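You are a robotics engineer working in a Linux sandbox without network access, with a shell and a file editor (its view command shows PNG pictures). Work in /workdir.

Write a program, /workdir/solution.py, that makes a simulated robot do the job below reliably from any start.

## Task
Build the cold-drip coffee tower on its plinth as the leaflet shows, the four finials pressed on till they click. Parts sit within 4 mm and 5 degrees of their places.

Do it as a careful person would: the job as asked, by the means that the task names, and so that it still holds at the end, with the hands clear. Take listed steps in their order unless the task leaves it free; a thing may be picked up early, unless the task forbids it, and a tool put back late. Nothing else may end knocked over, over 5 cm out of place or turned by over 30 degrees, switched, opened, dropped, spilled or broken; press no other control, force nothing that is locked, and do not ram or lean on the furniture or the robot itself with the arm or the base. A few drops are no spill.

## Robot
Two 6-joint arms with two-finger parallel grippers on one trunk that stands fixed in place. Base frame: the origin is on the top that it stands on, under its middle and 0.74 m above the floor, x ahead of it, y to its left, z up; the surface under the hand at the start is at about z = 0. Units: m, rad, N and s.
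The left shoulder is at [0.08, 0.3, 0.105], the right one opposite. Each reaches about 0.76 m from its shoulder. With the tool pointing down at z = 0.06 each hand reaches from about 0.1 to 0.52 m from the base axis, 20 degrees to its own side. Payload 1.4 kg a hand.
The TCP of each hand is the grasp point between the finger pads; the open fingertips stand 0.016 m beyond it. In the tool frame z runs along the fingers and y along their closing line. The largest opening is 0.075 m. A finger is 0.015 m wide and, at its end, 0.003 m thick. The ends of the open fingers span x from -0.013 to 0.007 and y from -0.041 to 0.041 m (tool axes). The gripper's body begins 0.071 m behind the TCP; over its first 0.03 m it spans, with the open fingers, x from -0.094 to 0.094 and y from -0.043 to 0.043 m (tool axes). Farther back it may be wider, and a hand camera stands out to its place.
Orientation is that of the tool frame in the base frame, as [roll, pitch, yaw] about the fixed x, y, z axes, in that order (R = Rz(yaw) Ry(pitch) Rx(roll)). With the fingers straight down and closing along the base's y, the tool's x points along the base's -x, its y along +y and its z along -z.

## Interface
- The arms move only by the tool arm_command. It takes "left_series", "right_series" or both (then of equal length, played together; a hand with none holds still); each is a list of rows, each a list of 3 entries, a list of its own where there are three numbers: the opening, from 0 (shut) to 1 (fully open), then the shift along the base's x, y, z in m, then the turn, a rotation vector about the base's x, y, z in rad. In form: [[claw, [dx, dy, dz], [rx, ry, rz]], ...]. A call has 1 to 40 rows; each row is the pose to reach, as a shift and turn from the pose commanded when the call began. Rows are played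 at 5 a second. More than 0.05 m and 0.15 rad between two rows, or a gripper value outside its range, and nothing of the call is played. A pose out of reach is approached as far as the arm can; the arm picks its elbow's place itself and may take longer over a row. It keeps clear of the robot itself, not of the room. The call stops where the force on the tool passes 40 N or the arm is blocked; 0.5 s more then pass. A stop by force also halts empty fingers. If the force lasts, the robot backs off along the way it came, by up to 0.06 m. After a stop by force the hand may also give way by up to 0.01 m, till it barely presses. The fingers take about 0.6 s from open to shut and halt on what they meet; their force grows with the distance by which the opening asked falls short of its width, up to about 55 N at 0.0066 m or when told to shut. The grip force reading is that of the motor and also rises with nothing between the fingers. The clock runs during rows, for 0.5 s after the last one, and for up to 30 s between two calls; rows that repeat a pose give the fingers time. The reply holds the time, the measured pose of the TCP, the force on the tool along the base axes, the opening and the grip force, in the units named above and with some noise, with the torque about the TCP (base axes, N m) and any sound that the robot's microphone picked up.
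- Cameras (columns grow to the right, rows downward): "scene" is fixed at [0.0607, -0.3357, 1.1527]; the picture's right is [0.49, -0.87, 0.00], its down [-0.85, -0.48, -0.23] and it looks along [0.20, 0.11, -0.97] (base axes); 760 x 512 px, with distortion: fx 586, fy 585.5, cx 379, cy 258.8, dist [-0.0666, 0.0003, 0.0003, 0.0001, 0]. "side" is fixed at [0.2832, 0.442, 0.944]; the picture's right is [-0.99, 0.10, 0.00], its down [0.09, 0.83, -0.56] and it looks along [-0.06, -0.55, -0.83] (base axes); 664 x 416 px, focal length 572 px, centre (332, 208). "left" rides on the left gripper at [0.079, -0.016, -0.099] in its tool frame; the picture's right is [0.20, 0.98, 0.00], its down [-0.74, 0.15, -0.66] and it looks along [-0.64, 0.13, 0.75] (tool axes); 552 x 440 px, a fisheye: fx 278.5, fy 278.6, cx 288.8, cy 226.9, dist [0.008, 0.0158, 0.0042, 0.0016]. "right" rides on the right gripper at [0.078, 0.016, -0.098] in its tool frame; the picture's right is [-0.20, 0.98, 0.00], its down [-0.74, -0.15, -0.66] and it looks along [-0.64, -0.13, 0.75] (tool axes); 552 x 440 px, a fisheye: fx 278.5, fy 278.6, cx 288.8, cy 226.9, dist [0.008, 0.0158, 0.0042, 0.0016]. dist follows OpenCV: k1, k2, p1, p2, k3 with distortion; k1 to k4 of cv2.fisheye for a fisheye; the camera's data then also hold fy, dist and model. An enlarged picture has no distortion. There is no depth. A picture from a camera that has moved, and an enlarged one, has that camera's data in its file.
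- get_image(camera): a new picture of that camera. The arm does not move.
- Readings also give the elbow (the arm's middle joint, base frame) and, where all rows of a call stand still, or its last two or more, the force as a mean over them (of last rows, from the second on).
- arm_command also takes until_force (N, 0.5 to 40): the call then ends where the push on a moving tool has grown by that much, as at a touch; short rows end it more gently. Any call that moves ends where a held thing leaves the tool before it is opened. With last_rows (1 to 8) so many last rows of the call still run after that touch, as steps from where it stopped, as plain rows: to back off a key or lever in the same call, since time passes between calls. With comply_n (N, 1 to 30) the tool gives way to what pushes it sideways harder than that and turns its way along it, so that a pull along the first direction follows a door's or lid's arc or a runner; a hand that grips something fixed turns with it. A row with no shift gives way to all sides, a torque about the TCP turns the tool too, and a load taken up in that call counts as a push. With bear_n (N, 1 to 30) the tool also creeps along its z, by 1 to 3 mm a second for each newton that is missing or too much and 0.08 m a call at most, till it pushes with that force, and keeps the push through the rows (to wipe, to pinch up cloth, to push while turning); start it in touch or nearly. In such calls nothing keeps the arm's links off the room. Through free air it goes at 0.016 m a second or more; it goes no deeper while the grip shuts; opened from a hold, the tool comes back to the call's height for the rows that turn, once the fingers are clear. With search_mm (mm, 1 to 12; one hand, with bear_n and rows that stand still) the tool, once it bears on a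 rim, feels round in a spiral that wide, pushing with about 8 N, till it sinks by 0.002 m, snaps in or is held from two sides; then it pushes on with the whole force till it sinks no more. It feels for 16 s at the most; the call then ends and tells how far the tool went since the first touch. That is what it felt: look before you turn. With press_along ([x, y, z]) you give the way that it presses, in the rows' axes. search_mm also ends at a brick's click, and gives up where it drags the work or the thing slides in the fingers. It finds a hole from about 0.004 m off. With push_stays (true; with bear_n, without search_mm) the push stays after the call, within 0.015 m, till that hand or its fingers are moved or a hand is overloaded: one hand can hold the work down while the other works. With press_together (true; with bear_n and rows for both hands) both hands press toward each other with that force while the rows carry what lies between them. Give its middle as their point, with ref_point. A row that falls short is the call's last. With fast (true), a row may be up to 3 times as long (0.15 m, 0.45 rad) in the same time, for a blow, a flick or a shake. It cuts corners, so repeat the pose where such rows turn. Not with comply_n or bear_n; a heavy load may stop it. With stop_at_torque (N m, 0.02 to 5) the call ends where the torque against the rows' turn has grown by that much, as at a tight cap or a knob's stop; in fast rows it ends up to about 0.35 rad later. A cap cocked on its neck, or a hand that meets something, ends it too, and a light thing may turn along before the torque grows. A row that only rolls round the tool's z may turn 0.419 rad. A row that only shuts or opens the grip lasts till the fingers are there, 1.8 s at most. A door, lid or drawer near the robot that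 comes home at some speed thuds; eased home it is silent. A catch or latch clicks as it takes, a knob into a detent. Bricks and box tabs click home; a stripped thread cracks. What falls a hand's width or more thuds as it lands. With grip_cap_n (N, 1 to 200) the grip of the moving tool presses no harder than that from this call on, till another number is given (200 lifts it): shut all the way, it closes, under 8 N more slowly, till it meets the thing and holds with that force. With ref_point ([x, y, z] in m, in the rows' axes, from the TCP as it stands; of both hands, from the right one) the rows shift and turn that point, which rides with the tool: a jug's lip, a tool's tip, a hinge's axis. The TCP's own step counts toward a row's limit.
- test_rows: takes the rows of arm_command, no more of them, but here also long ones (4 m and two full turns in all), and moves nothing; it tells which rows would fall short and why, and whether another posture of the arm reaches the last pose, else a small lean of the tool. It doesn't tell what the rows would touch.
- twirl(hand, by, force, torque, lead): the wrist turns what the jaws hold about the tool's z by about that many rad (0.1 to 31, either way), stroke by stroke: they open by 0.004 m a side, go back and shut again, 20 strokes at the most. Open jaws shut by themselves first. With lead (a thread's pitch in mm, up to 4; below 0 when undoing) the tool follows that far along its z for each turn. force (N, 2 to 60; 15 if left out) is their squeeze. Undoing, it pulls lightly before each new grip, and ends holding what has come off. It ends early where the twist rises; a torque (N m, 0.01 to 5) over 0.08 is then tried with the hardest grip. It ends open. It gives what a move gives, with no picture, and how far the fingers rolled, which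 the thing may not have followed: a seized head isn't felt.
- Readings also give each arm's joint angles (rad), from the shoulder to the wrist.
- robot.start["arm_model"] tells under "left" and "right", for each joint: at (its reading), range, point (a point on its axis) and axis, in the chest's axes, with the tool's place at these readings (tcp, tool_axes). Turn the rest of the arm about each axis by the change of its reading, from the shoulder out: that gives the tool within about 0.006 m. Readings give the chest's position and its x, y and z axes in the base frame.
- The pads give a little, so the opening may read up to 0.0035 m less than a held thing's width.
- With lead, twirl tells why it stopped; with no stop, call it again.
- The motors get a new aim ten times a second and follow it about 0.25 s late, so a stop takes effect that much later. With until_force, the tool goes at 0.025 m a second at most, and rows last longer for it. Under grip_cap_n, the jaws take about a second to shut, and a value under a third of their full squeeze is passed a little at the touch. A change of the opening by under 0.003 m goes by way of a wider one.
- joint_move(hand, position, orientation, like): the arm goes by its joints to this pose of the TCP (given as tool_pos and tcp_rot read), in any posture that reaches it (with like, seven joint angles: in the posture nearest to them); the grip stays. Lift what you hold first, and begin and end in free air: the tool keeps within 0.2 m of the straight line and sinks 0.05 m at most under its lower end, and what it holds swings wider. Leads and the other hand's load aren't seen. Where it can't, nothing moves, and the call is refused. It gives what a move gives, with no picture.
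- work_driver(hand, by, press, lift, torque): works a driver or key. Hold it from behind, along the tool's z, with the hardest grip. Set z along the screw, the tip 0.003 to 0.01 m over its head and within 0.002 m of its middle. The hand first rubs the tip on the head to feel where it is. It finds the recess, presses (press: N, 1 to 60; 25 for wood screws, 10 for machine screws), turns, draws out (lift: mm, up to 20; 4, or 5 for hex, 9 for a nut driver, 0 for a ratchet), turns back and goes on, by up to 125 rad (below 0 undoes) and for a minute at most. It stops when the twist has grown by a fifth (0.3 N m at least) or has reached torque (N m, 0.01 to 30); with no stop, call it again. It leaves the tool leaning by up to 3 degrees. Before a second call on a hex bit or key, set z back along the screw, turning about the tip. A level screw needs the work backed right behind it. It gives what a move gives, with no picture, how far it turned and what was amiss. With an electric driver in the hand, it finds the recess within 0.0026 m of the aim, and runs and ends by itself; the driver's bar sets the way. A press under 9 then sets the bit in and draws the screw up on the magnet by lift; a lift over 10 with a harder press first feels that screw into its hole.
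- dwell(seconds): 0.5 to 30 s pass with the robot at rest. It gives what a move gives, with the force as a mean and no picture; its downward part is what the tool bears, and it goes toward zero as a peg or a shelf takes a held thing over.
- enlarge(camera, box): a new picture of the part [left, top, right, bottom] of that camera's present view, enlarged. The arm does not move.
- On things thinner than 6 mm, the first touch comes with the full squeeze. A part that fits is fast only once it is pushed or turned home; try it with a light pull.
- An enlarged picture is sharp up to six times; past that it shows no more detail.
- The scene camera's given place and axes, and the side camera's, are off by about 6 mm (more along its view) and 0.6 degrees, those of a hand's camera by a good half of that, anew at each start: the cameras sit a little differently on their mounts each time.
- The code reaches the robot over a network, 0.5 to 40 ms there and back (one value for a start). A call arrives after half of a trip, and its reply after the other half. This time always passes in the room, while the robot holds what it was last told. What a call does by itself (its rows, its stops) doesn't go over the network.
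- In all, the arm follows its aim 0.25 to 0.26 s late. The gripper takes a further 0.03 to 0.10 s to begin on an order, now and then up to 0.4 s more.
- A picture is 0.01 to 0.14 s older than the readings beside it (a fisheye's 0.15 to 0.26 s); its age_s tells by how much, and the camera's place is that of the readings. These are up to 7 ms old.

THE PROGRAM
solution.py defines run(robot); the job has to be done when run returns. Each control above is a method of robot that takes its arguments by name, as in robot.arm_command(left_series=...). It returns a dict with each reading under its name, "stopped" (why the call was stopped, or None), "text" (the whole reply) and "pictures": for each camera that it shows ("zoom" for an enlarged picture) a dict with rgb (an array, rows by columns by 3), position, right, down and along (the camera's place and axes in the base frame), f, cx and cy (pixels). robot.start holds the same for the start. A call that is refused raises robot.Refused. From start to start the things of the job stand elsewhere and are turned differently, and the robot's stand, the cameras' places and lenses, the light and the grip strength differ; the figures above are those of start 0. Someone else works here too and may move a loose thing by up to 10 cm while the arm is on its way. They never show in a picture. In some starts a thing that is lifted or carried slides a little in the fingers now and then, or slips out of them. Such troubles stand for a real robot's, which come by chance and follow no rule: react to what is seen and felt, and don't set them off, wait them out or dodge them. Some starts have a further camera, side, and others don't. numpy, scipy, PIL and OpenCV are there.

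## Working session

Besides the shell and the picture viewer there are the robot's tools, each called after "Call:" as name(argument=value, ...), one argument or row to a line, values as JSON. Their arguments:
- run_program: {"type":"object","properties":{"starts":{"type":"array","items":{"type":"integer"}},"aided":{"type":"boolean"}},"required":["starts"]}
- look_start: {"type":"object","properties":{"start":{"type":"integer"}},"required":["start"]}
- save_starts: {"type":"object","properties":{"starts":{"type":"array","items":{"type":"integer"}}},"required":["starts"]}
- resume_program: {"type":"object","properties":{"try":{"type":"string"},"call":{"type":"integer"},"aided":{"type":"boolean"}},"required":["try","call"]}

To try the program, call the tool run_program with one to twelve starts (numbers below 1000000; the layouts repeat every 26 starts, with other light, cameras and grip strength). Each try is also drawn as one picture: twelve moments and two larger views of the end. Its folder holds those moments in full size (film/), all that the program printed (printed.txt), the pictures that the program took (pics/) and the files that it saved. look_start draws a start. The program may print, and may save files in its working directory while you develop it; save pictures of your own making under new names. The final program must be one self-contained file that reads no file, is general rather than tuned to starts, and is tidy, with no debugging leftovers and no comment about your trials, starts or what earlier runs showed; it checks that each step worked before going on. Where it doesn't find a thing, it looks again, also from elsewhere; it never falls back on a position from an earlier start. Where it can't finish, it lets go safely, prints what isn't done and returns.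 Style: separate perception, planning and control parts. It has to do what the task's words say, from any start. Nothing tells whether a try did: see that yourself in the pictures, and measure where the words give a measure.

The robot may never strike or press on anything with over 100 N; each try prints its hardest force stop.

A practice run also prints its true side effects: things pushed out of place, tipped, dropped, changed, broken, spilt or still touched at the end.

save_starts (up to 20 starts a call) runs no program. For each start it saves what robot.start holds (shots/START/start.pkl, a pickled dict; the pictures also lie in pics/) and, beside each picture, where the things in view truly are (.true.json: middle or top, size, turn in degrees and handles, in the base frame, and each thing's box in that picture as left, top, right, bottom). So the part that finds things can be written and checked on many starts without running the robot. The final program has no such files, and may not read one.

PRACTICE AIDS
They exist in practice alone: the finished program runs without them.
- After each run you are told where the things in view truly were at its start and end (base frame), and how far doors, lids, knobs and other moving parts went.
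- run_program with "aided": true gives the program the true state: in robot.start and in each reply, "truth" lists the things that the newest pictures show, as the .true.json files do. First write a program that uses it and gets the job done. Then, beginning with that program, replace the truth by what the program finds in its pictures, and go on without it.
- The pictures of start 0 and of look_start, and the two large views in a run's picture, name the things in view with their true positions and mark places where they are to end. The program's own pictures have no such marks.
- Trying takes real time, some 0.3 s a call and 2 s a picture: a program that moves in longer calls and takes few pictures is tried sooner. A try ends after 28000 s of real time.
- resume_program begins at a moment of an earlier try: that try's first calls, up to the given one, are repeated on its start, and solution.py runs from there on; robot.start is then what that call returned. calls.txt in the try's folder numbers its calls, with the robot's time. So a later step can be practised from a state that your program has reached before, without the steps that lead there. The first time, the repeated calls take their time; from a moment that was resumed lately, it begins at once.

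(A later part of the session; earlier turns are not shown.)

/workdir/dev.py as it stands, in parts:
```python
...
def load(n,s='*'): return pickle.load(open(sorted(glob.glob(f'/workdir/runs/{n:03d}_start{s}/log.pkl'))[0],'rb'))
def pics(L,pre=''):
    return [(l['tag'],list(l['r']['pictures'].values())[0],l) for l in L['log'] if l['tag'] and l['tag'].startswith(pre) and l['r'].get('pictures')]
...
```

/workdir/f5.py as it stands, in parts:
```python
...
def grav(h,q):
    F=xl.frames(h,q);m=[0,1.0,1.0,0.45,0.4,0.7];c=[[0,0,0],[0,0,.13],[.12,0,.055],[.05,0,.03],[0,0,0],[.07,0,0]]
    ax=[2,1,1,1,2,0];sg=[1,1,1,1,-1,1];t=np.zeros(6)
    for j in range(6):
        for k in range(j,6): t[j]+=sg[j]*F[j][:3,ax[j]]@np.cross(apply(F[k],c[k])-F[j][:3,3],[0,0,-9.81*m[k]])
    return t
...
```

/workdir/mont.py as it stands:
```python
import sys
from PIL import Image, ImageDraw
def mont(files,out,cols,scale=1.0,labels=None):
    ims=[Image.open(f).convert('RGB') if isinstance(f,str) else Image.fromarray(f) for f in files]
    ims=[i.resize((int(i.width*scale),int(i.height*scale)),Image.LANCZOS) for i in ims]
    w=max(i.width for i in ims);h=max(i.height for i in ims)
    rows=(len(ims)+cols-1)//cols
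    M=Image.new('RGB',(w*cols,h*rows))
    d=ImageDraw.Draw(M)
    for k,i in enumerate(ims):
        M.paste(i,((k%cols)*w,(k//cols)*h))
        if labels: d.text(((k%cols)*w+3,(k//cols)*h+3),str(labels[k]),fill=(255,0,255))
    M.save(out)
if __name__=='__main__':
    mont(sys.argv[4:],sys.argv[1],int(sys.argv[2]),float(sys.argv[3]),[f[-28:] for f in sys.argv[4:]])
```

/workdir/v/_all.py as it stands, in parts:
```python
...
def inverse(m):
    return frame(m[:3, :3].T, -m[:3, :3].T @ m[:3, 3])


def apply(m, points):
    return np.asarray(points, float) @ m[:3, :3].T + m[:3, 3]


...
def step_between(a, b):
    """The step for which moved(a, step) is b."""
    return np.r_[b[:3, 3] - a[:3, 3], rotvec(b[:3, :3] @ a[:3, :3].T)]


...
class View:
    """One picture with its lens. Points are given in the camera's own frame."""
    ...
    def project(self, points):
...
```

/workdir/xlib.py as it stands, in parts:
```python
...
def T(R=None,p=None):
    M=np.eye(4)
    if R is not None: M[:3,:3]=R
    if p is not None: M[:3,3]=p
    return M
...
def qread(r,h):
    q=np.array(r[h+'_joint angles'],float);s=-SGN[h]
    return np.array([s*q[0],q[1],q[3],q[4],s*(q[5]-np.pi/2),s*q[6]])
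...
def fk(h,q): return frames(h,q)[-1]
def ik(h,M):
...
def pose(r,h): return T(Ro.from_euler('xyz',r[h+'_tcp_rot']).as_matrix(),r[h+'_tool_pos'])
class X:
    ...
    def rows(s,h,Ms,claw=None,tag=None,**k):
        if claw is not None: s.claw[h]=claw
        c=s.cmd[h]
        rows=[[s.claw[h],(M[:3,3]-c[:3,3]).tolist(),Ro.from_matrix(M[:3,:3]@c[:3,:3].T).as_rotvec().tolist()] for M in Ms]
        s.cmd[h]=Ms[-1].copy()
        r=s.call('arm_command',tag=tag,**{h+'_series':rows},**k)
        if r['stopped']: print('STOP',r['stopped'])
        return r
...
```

View /workdir/v/a.png

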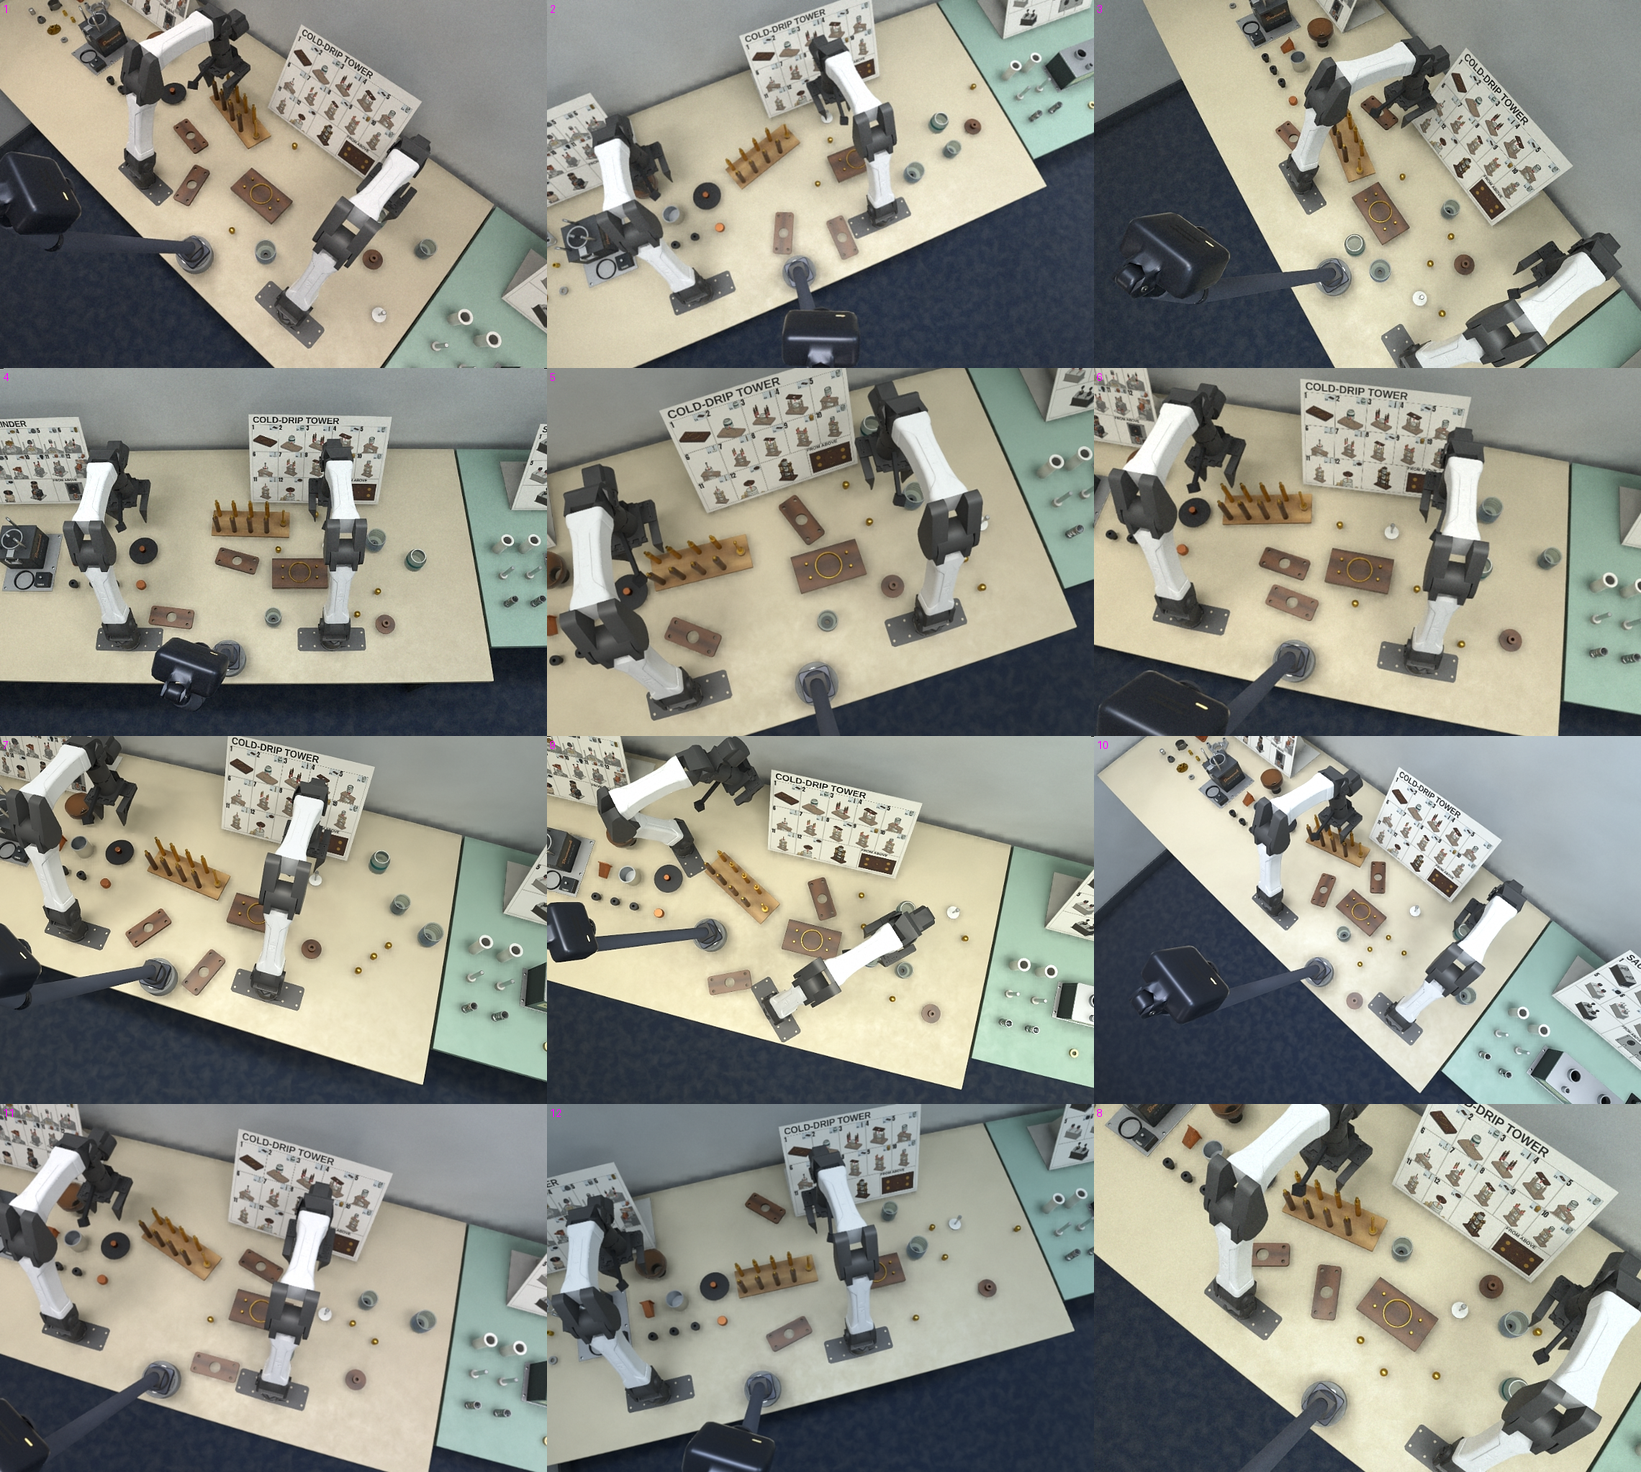

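```bash
cd /workdir && head -20 f5.py && python3 -c "
from dev import *
for s in range(13):
    r=pickle.load(open(f'shots/{s}/start.pkl','rb'))
    o=[]
    for h in ('left','right'):
        o.append((step_between(xl.fk(h,xl.qread(r,h)),xl.pose(r,h))*1000).round(1)[:3])
    m=inverse(xl.pose(r,'right'))@View(r['pictures']['right']).told_pose
    print(s,*o,r['chest position'],m[:3,3],r['pictures']['right']['rgb'].shape,round(r['pictures']['right']['f']),r['pictures']['right'].get('model'),r['pictures']['scene']['rgb'].shape)
print(r.keys())
L=load(6)
P=pics(L,'fing');print([(t,l['last']['left_grip_width'],l['args']) for t,p,l in P])
mont([p['rgb'] for t,p,l in P][4:]+[L['start']['pictures']['right']['rgb'],L['start']['pictures']['left']['rgb']],'v/a.png',3,0.9)
"
```

```text
from dev import *
from scipy.optimize import least_squares
D=pickle.load(open('v/cal2.pkl','rb'))
def grav(h,q):
    F=xl.frames(h,q);m=[0,1.0,1.0,0.45,0.4,0.7];c=[[0,0,0],[0,0,.13],[.12,0,.055],[.05,0,.03],[0,0,0],[.07,0,0]]
    ax=[2,1,1,1,2,0];sg=[1,1,1,1,-1,1];t=np.zeros(6)
    for j in range(6):
        for k in range(j,6): t[j]+=sg[j]*F[j][:3,ax[j]]@np.cross(apply(F[k],c[k])-F[j][:3,3],[0,0,-9.81*m[k]])
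    return t
for s in (8,34):
  for h in ('right','left'):
    R=[r for r in D[s] if r[0]=='cal '+h]
    Q=[xl.ik(h,xl.pose(r[1],h)) for r in R];G=[grav(h,q) for q in Q]
    mount=inverse(xl.pose(R[0][1],h))@View(R[0][3]).told_pose
    E=[np.sign(xl.ik(h,r[2][h])-q) for r,q in zip(R,Q)]
    def res(x,mode,raw=False):
        W=frame(rot_z(-np.pi/2+x[2]),[.264+x[0],-.009+x[1],x[3]]);out=[]
        for r,q,g,e in zip(R,Q,G,E):
            qq=q+x[4:10]+x[16:22]*g*(mode>0)+x[22:28]*np.tanh(g/.05)*(mode>1)+x[28:34]*e*(mode>2)
            C=xl.fk(h,qq)@moved(mount,x[10:16]);out.append(step_between(W,C@r[4]))
0 [-0.2 -0.3 -0.2] [-0.2  0.3  0.2] [-0.0002, -0.0, 0.1048] [ 0.0782  0.0165 -0.0975] (440, 552, 3) 278 fisheye (512, 760, 3)
1 [-0.4 -0.1  0.3] [-0.2  0.3 -0.2] [0.0001, 0.0001, 0.105] [ 0.079   0.0175 -0.0991] (440, 552, 3) 278 fisheye (512, 760, 3)
2 [ 0.1 -0.   0.2] [-0.2  0.1 -0.3] [0.0001, 0.0, 0.1051] [ 0.0782  0.0171 -0.0991] (440, 552, 3) 278 fisheye (512, 760, 3)
3 [-0.1  0.4  0.1] [-0.  -0.5  0.1] [-0.0002, -0.0001, 0.1052] [ 0.0787  0.0172 -0.0995] (440, 552, 3) 278 fisheye (512, 760, 3)
4 [-0.3  0.  -0.1] [ 0.1 -0.2  0.2] [0.0001, -0.0, 0.1051] [ 0.0783  0.0162 -0.0991] (440, 552, 3) 278 fisheye (512, 760, 3)
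5 [-0.3 -0.1 -0.2] [-0.1  0.3  0.2] [0.0, -0.0001, 0.105] [ 0.0792  0.0156 -0.0994] (440, 552, 3) 278 fisheye (512, 760, 3)
6 [-0.1  0.1  0.1] [ 0.4  0.1 -0.2] [0.0001, -0.0, 0.1051] [ 0.08   0.016 -0.099] (440, 552, 3) 278 fisheye (512, 760, 3)
7 [0.  0.2 0.5] [ 0.2 -0.2  0.3] [0.0, -0.0001, 0.1051] [ 0.0782  0.0171 -0.099 ] (440, 552, 3) 278 fisheye (512, 760, 3)
8 [ 0.3  0.2 -0.2] [-0.3 -0.  -0.4] [0.0, 0.0001, 0.1051] [ 0.0787  0.0173 -0.0993] (440, 552, 3) 278 fisheye (512, 760, 3)
9 [-0.4 -0.4 -0.3] [-0.5 -0.2  0.3] [0.0001, 0.0, 0.1051] [ 0.0785  0.0161 -0.0992] (440, 552, 3) 278 fisheye (512, 760, 3)
10 [-0.1  0.1 -0.1] [0.1 0.3 0.6] [0.0, 0.0001, 0.1051] [ 0.0803  0.0162 -0.0992] (440, 552, 3) 278 fisheye (512, 760, 3)
11 [0.4 0.  0.3] [-0.1  0.2  0.3] [0.0001, -0.0001, 0.1049] [ 0.0783  0.0159 -0.0993] (440, 552, 3) 278 fisheye (512, 760, 3)
12 [ 0.1 -0.  -0.1] [-0.2 -0.2 -0.2] [-0.0, -0.0, 0.105] [ 0.0785  0.0161 -0.0994] (440, 552, 3) 278 fisheye (512, 760, 3)
dict_keys(['stopped', 'text', 'clock', 'left_tool_pos', 'left_tcp_rot', 'left_force', 'left_torque', 'left_grip_width', 'left_finger_force', 'left_joint angles', 'left_elbow', 'right_tool_pos', 'right_tcp_rot', 'right_force', 'right_torque', 'right_grip_width', 'right_finger_force', 'right_joint angles', 'right_elbow', 'chest position', 'chest axes', 'pictures', 'arm_model'])
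[('fing left', 0.0, {'camera': 'left', 'box': [190, 140, 390, 300]}), ('fing left', 0.0221, {'camera': 'left', 'box': [190, 140, 390, 300]}), ('fing left', 0.049, {'camera': 'left', 'box': [190, 140, 390, 300]}), ('fing left', 0.0749, {'camera': 'left', 'box': [190, 140, 390, 300]}), ('fing right', 0.0749, {'camera': 'right', 'box': [190, 140, 390, 300]}), ('fing right', 0.0749, {'camera': 'right', 'box': [190, 140, 390, 300]}), ('fing right', 0.0749, {'camera': 'right', 'box': [190, 140, 390, 300]}), ('fing right', 0.0749, {'camera': 'right', 'box': [190, 140, 390, 300]})]
```

View /workdir/v/a.png

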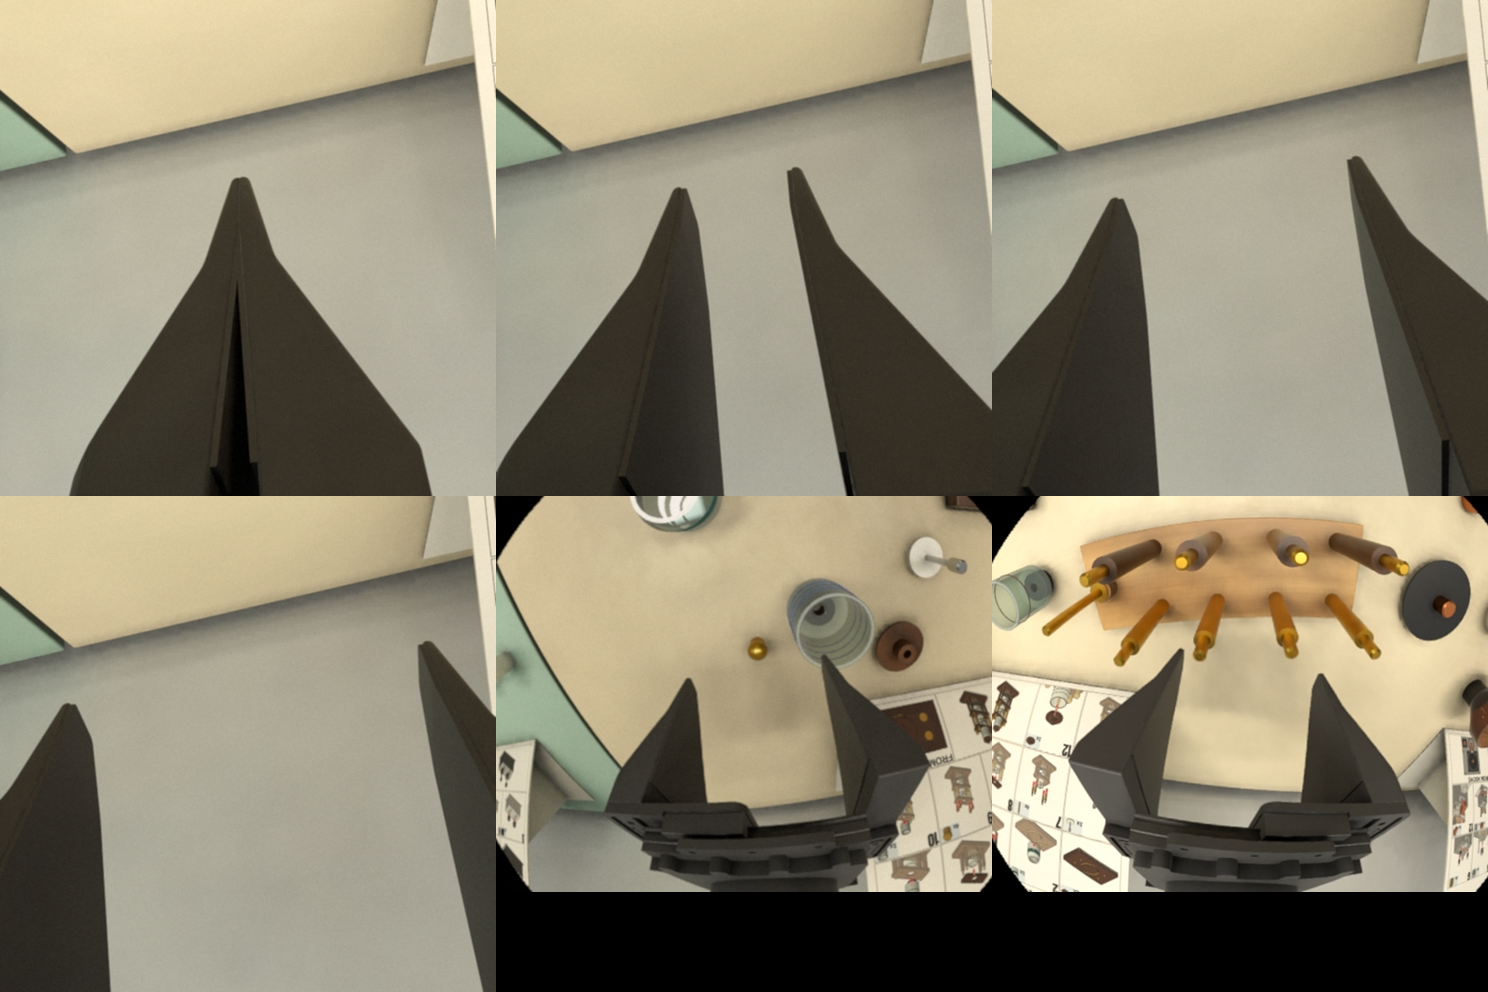

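```bash
cd /workdir
cat > g1.py <<'E'
from dev import *
L=load(6);P=pics(L,'fing right');mount=inverse(xl.pose(L['start'],'right'))@View(L['start']['pictures']['right']).told_pose
W=[0,.0221,.049,.0749]
obs={'tip':[(0,-1,237,178),(0,1,244,177),(1,-1,185,188),(1,1,299,168),(2,-1,125,199),(2,1,362,156),(3,-1,69,208),(3,1,425,145)],
'knee':[(0,-1,203,267),(0,1,275,257),(1,-1,143,274),(1,1,343,247),(2,-1,77,285),(2,1,419,234),(3,-1,18,297),(3,1,490,220)],
'farknee':[(1,-1,203,232),(2,-1,146,238),(2,1,361,197),(3,-1,92,244),(3,1,421,190)],
'padend':[(0,-1,213,467),(0,1,256,463),(1,-1,126,476),(1,1,347,453),(2,-1,34,487),(2,1,454,441)],
'base':[(0,-1,88,447),(0,1,420,445)]}
from scipy.optimize import least_squares
V=[View(p) for t,p,l in P]
for k,o in obs.items():
    def res(x): return np.concatenate([V[i].project(apply(inverse(mount),[x[0],s*(x[1]+W[i]/2)+x[3],x[2]]))[0]-np.array([u,v])/.9 for i,s,u,v in o]+[[x[3]*100]])
    r=least_squares(res,[0,0,0,0],x_scale=.001);print(k,(r.x*1000).round(1),np.abs(r.fun).max().round(1))
print([(t,l['args'].get('camera')) for t,p,l in pics(load(4))][:60])
print([(t,l['args'].get('camera')) for t,p,l in pics(load(3))][:60])
E
python3 g1.py
```

```text
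tip [ 6.8  1.  14.8 -0.2] 2.1
knee [ 4.8  7.2 -9.8 -0.4] 5.0
farknee [-5.7  0.3 16.7 -0.4] 5.4
padend [  8.7   3.  -54.2  -0.2] 3.4
base [  0.5  24.2 -46.4   0. ] 20.8
[('hand0.0_1.0', 'scene'), ('hand0.0_0.23', 'scene'), ('hand-1.6_1.0', 'scene'), ('hand-1.6_0.23', 'scene'), ('hand1.6_1.0', 'scene'), ('hand1.6_0.23', 'scene'), ('fing0.0', 'right'), ('fing0.23', 'right'), ('fing0.6', 'right'), ('fing1.0', 'right'), ('top wooden leg', 'scene'), ('side wooden leg', 'side'), ('top brass post', 'scene'), ('side brass post', 'side'), ('top tower shelf', 'scene'), ('side tower shelf', 'side'), ('top tower shelf', 'scene'), ('side tower shelf', 'side'), ('top carafe', 'scene'), ('side carafe', 'side'), ('top narrow coffee cylinder', 'scene'), ('side narrow coffee cylinder', 'side'), ('top wide water flask', 'scene'), ('side wide water flask', 'side'), ('top drip filter', 'scene'), ('side drip filter', 'side'), ('top valve needle', 'scene'), ('side valve needle', 'side'), ('top flask lid', 'scene'), ('side flask lid', 'side'), ('top plinth', 'scene'), ('side plinth', 'side'), ('near flask lid 0.45', 'right'), ('near valve needle 0.45', 'left'), ('near drip filter 0.45', 'right'), ('near drip filter 0.05', 'right'), ('near wide water flask 0.45', 'right'), ('near wide water flask 0.05', 'right'), ('near narrow coffee cylinder 0.45', 'left'), ('near carafe 0.45', 'right'), ('near carafe 0.05', 'right'), ('near tower shelf 0.45', 'left'), ('near tower shelf 0.05', 'left'), ('near brass post 0.45', 'left'), ('near wooden leg 0.45', 'left'), ('near plinth 0.45', 'right'), ('near finial 0.45', 'right'), ('near finial 0.05', 'right')]
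[]
```

```bash
cd /workdir && python3 -c "
from dev import *
L=load(4)
P=pics(L,'hand');print([(t,p['rgb'].shape) for t,p,l in P])
mont([p['rgb'] for t,p,l in P][::2]+[p['rgb'] for t,p,l in pics(L,'fing')][:1],'v/a.png',2,0.8)
"
```

```text
[('hand0.0_1.0', (511, 760, 3)), ('hand0.0_0.23', (511, 760, 3)), ('hand-1.6_1.0', (511, 760, 3)), ('hand-1.6_0.23', (511, 760, 3)), ('hand1.6_1.0', (511, 760, 3)), ('hand1.6_0.23', (511, 760, 3))]
```

View /workdir/v/a.png

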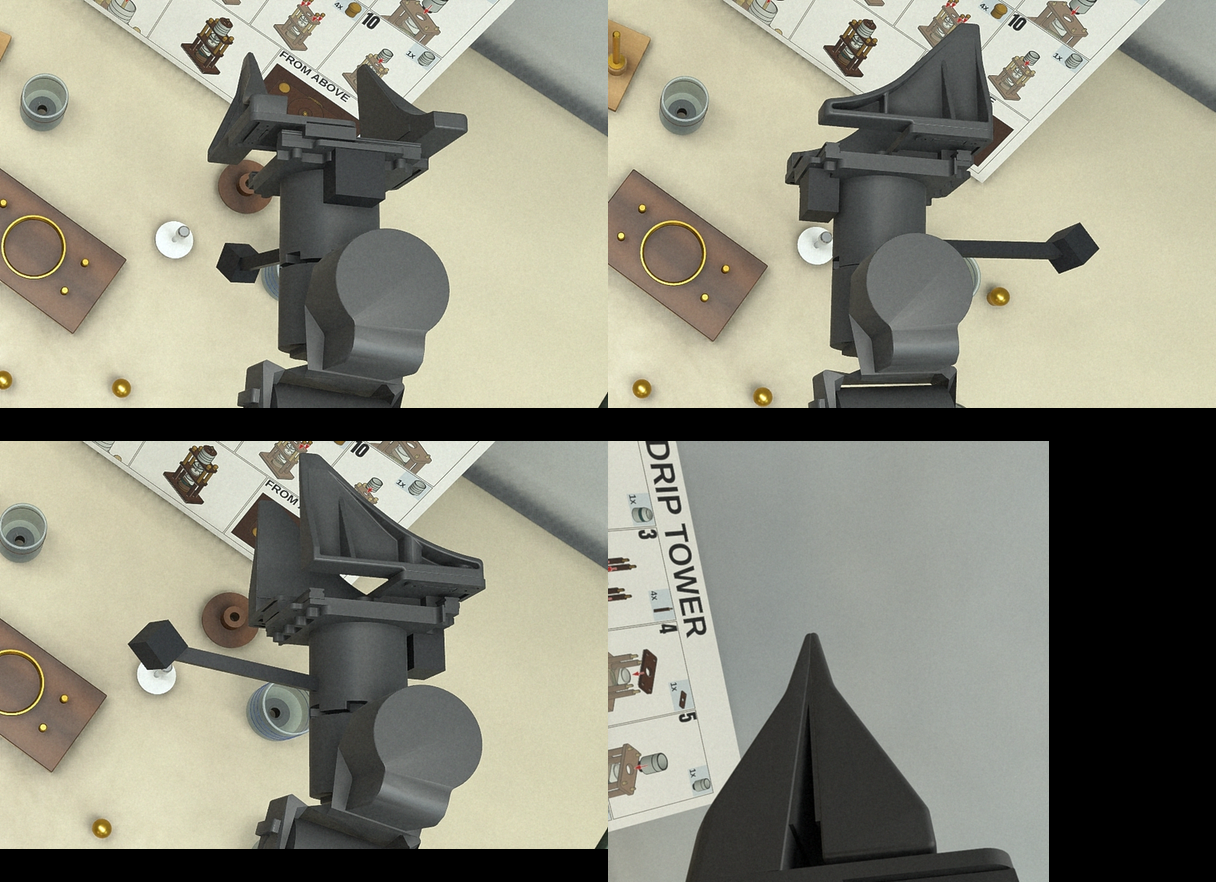

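```bash
cd /workdir && cat > g2.py <<'E'
from dev import *
L=load(4);ims=[]
for t,p,l in pics(L,'hand')[2::2]:
    v=View(p);T=inverse(v.told_pose)@xl.pose(l['last'],'right');im=cv2.resize(v.rgb,None,fx=2,fy=2)
    s=1 if apply(T,[0,.01,0])[2]<T[2,3] else -1
    y=s*.042
    for x in np.arange(-.1,.021,.01):
        a,b=v.project(apply(T,[[x,y,.03],[x,y,-.08]]))*2;cv2.line(im,tuple(a.astype(int).tolist()),tuple(b.astype(int).tolist()),(255,255,0) if abs(x)<1e-6 else (255,0,0),1)
    for z in np.arange(-.08,.031,.01):
        a,b=v.project(apply(T,[[-.1,y,z],[.02,y,z]]))*2;cv2.line(im,tuple(a.astype(int).tolist()),tuple(b.astype(int).tolist()),(255,255,0) if abs(z)<1e-6 else (255,0,0),1)
    c=(v.project(apply(T,[-.04,y,-.025]))[0]*2).astype(int);ims.append(im[max(0,c[1]-260):c[1]+260,c[0]-330:c[0]+330])
mont(ims,'v/a.png',2,1)
E
python3 g2.py
```

```text
(no output)
```

View /workdir/v/a.png

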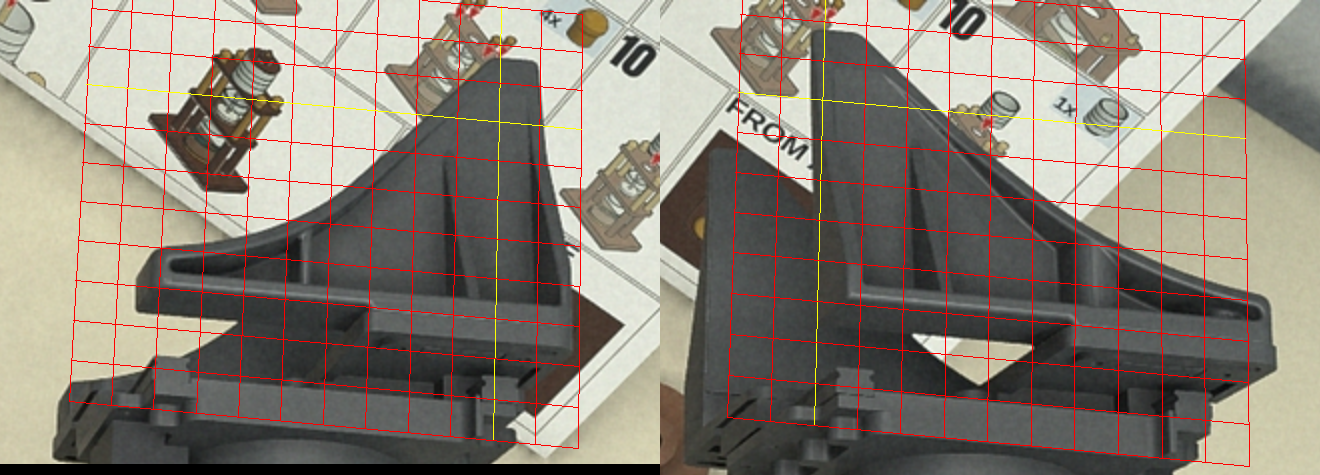

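```bash
cd /workdir
cat > g3.py <<'E'
from dev import *
src=open('f5.py').read();exec(src[src.index('def grav'):src.index('for s in (8,34)')])
for run,s in ((4,8),(5,8),(5,34),(6,34),(7,8)):
  L=load(run,s)
  for h in ('left','right'):
    prev=xl.ik(h,xl.pose(L['start'],h));R=[]
    for l in L['log']:
        if l['name']!='arm_command' or h+'_series' not in l['args']: continue
        q=xl.ik(h,xl.pose(l['last'],h));c=xl.ik(h,l['cmd'][h]);R.append((q-prev,c-q,grav(h,q)));prev=q
    if len(R)<12: continue
    d,e,g=(np.array(x) for x in zip(*R));o=[]
    for j in range(6):
        m=np.abs(d[:,j])>0.03
        if m.sum()<5: o.append('-');continue
        A=np.c_[np.sign(d[m,j]),g[m,j]];x=np.linalg.solve(A.T@A+np.diag([1e-6,1e-2]),A.T@e[m,j]*1000)
        o.append('%.1f,%.1f(%.1f)g%.1f'%(x[0],x[1],(e[m,j]*1000-A@x).std(),g[m,j].mean()))
    print(run,s,h,len(R),*o)
E
python3 g3.py
```

```text
4 8 left 13 3.1,0.0(1.7)g0.0 7.7,0.7(3.2)g3.4 12.7,-0.5(2.2)g5.6 12.3,1.3(2.5)g0.8 - -
4 8 right 31 4.2,0.0(2.0)g0.0 8.8,0.6(2.9)g4.7 12.1,-0.4(4.3)g5.7 10.1,-0.1(4.5)g0.8 -0.6,21.3(10.1)g-0.0 -
5 8 left 57 4.3,0.0(2.2)g0.0 12.4,0.0(3.6)g6.0 10.7,-0.5(3.5)g5.5 12.0,1.9(3.5)g0.5 7.7,2.1(1.8)g-0.0 8.3,0.0(3.2)g0.0
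5 8 right 57 5.0,0.0(2.4)g0.0 10.9,0.0(3.3)g5.6 10.3,-0.0(4.5)g5.5 7.8,-2.8(4.2)g0.6 9.3,-5.0(3.0)g0.0 7.7,-0.0(2.7)g0.0
5 34 left 57 6.0,0.0(3.7)g0.0 12.2,0.0(5.4)g6.0 9.8,-0.3(5.7)g5.5 10.7,1.0(4.5)g0.5 8.6,-9.0(3.0)g-0.0 9.6,0.0(3.7)g-0.0
5 34 right 57 4.9,0.0(3.0)g0.0 9.5,0.2(3.5)g5.6 8.4,-0.4(4.9)g5.5 7.6,-1.4(4.0)g0.6 8.5,-9.3(3.1)g0.0 8.4,0.0(3.4)g0.0
6 34 left 25 4.4,0.0(4.3)g0.0 10.7,-0.0(3.8)g4.3 10.8,-0.6(3.4)g5.6 11.6,1.5(3.2)g0.8 8.3,10.0(4.8)g-0.0 9.6,-0.0(4.1)g0.0
6 34 right 127 6.5,0.0(3.0)g0.0 8.8,0.3(4.6)g4.4 9.6,-0.7(5.2)g5.7 11.1,0.8(4.1)g0.8 11.7,45.0(4.4)g-0.0 7.2,-0.0(4.6)g0.0
7 8 right 92 - - - - - -
```

```bash
cd /workdir && timeout 500 python3 f6.py 2>&1 | grep -A2 "mode g " | cut -c1-260; cat shapefit.py | head -60
```

```text
8 right 22 mode g [0.42 0.31 0.64 3.1  3.58 1.65] 178
[  8.2  -0.9  -2.9   8.2 -17.7  -0.5   3.3   0.1  -3.1  -1.1  -0.3  -0.5  -0.2   0.1  -1.    1.    0.7   5.9  -0.2   0.1  -0.1   0.1   0.3  -0.4  -1.4   0.1   0.1  -5.4   0.4   0.2  -1.3   0.6   0.1
   0.9  -1.6   0.2] 
--
8 left 22 mode g [0.27 0.29 0.27 1.88 2.46 1.34] 65
[ -0.3  -0.5  -1.5  -6.2 -16.4  -0.3   1.5  -0.3  -1.5   2.6   0.1  -0.1   0.1  -0.3   0.5   0.1  -0.6   4.8  -1.5  -0.3  -0.4   0.4  -0.6  -1.4  -0.2  -0.3   0.4   1.1   0.    0.5   0.8   0.1   0.4
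   1.3   4.4   0.5] 
--
34 right 20 mode g [0.62 0.4  0.7  3.78 4.71 2.81] 247
34 right 20 mode s [0.63 0.36 0.86 4.03 5.21 2.33] 301
34 right 20 mode s2 [0.61 0.36 0.81 4.08 5.27 2.24] 289
--
34 left 22 mode g [0.33 0.24 0.28 2.01 3.09 1.62] 80
34 left 22 mode s [0.49 0.4  0.44 2.81 3.1  2.04] 152
34 left 22 mode s2 [0.49 0.38 0.43 2.76 3.09 2.01] 146
from dev import *
def allpts(shape,pose):
    P=[];F=[]
    for solid,place in shape:
        pl=pose@place;p,t,f=solid.outline(inverse(pl)[:3,3]);P.append(apply(pl,p));F.append(f)
    return np.concatenate(P),np.concatenate(F)
def shapefit(make,par,free,views,iters=(5,4,3,2,2,1.5),sig=None,occ=None):
    """views: list of [view,pose]; par dict"""
    from scipy.spatial import cKDTree
    par={k:v+1.37e-3*(i+1)/len(par) for i,(k,v) in enumerate(par.items())};p0=dict(par)
    for reach in iters:
        n=len(free);H=np.eye(n)/4.0;g=np.array([p0[k]-par[k] for k in free])/4.0;sh=make(par);shs=[make({**par,k:par[k]+1e-4}) for k in free];back=[]
        for vi,(v,pose) in enumerate(views):
            v.responses(1);line=outline_of(v,sh,pose,occ[vi] if occ else ());A,F=allpts(sh,pose);idx=cKDTree(A).query(line.points)[1]
            sl=np.einsum('ni,nij->nj',line.normals,v.slopes(line.points))
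            Js=np.array([np.sum(sl*(allpts(s,pose)[0][idx]-A[idx]),1)/1e-4 for s in shs]).T
            Jp=np.einsum('ni,nij->nj',line.normals,line.motion);gaps,clear=v.nearest_edges(line.pixels,line.normals,reach)
            w=clear*np.clip(1-(gaps/reach/1.3)**2,0,1)**2
            Hp=Jp.T@(w[:,None]*Jp)+np.diag([1e4]*3+[1e2]*3);B=Jp.T@(w[:,None]*Js);gp=Jp.T@(w*gaps)
            H+=Js.T@(w[:,None]*Js)-B.T@np.linalg.solve(Hp,B);g+=Js.T@(w*gaps)-B.T@np.linalg.solve(Hp,gp);back.append((Hp,B,gp))
        d=np.linalg.solve(H,g)
        for k,x in zip(free,d): par[k]+=x
        for vw,(Hp,B,gp) in zip(views,back): vw[1]=moved(vw[1],np.linalg.solve(Hp,gp-B@d))
    sd=np.sqrt(np.diag(np.linalg.inv(H)))
    print(' '.join(f'{k}={par[k]:.2f}({s:.2f})' for k,s in zip(free,sd)))
    return par
```

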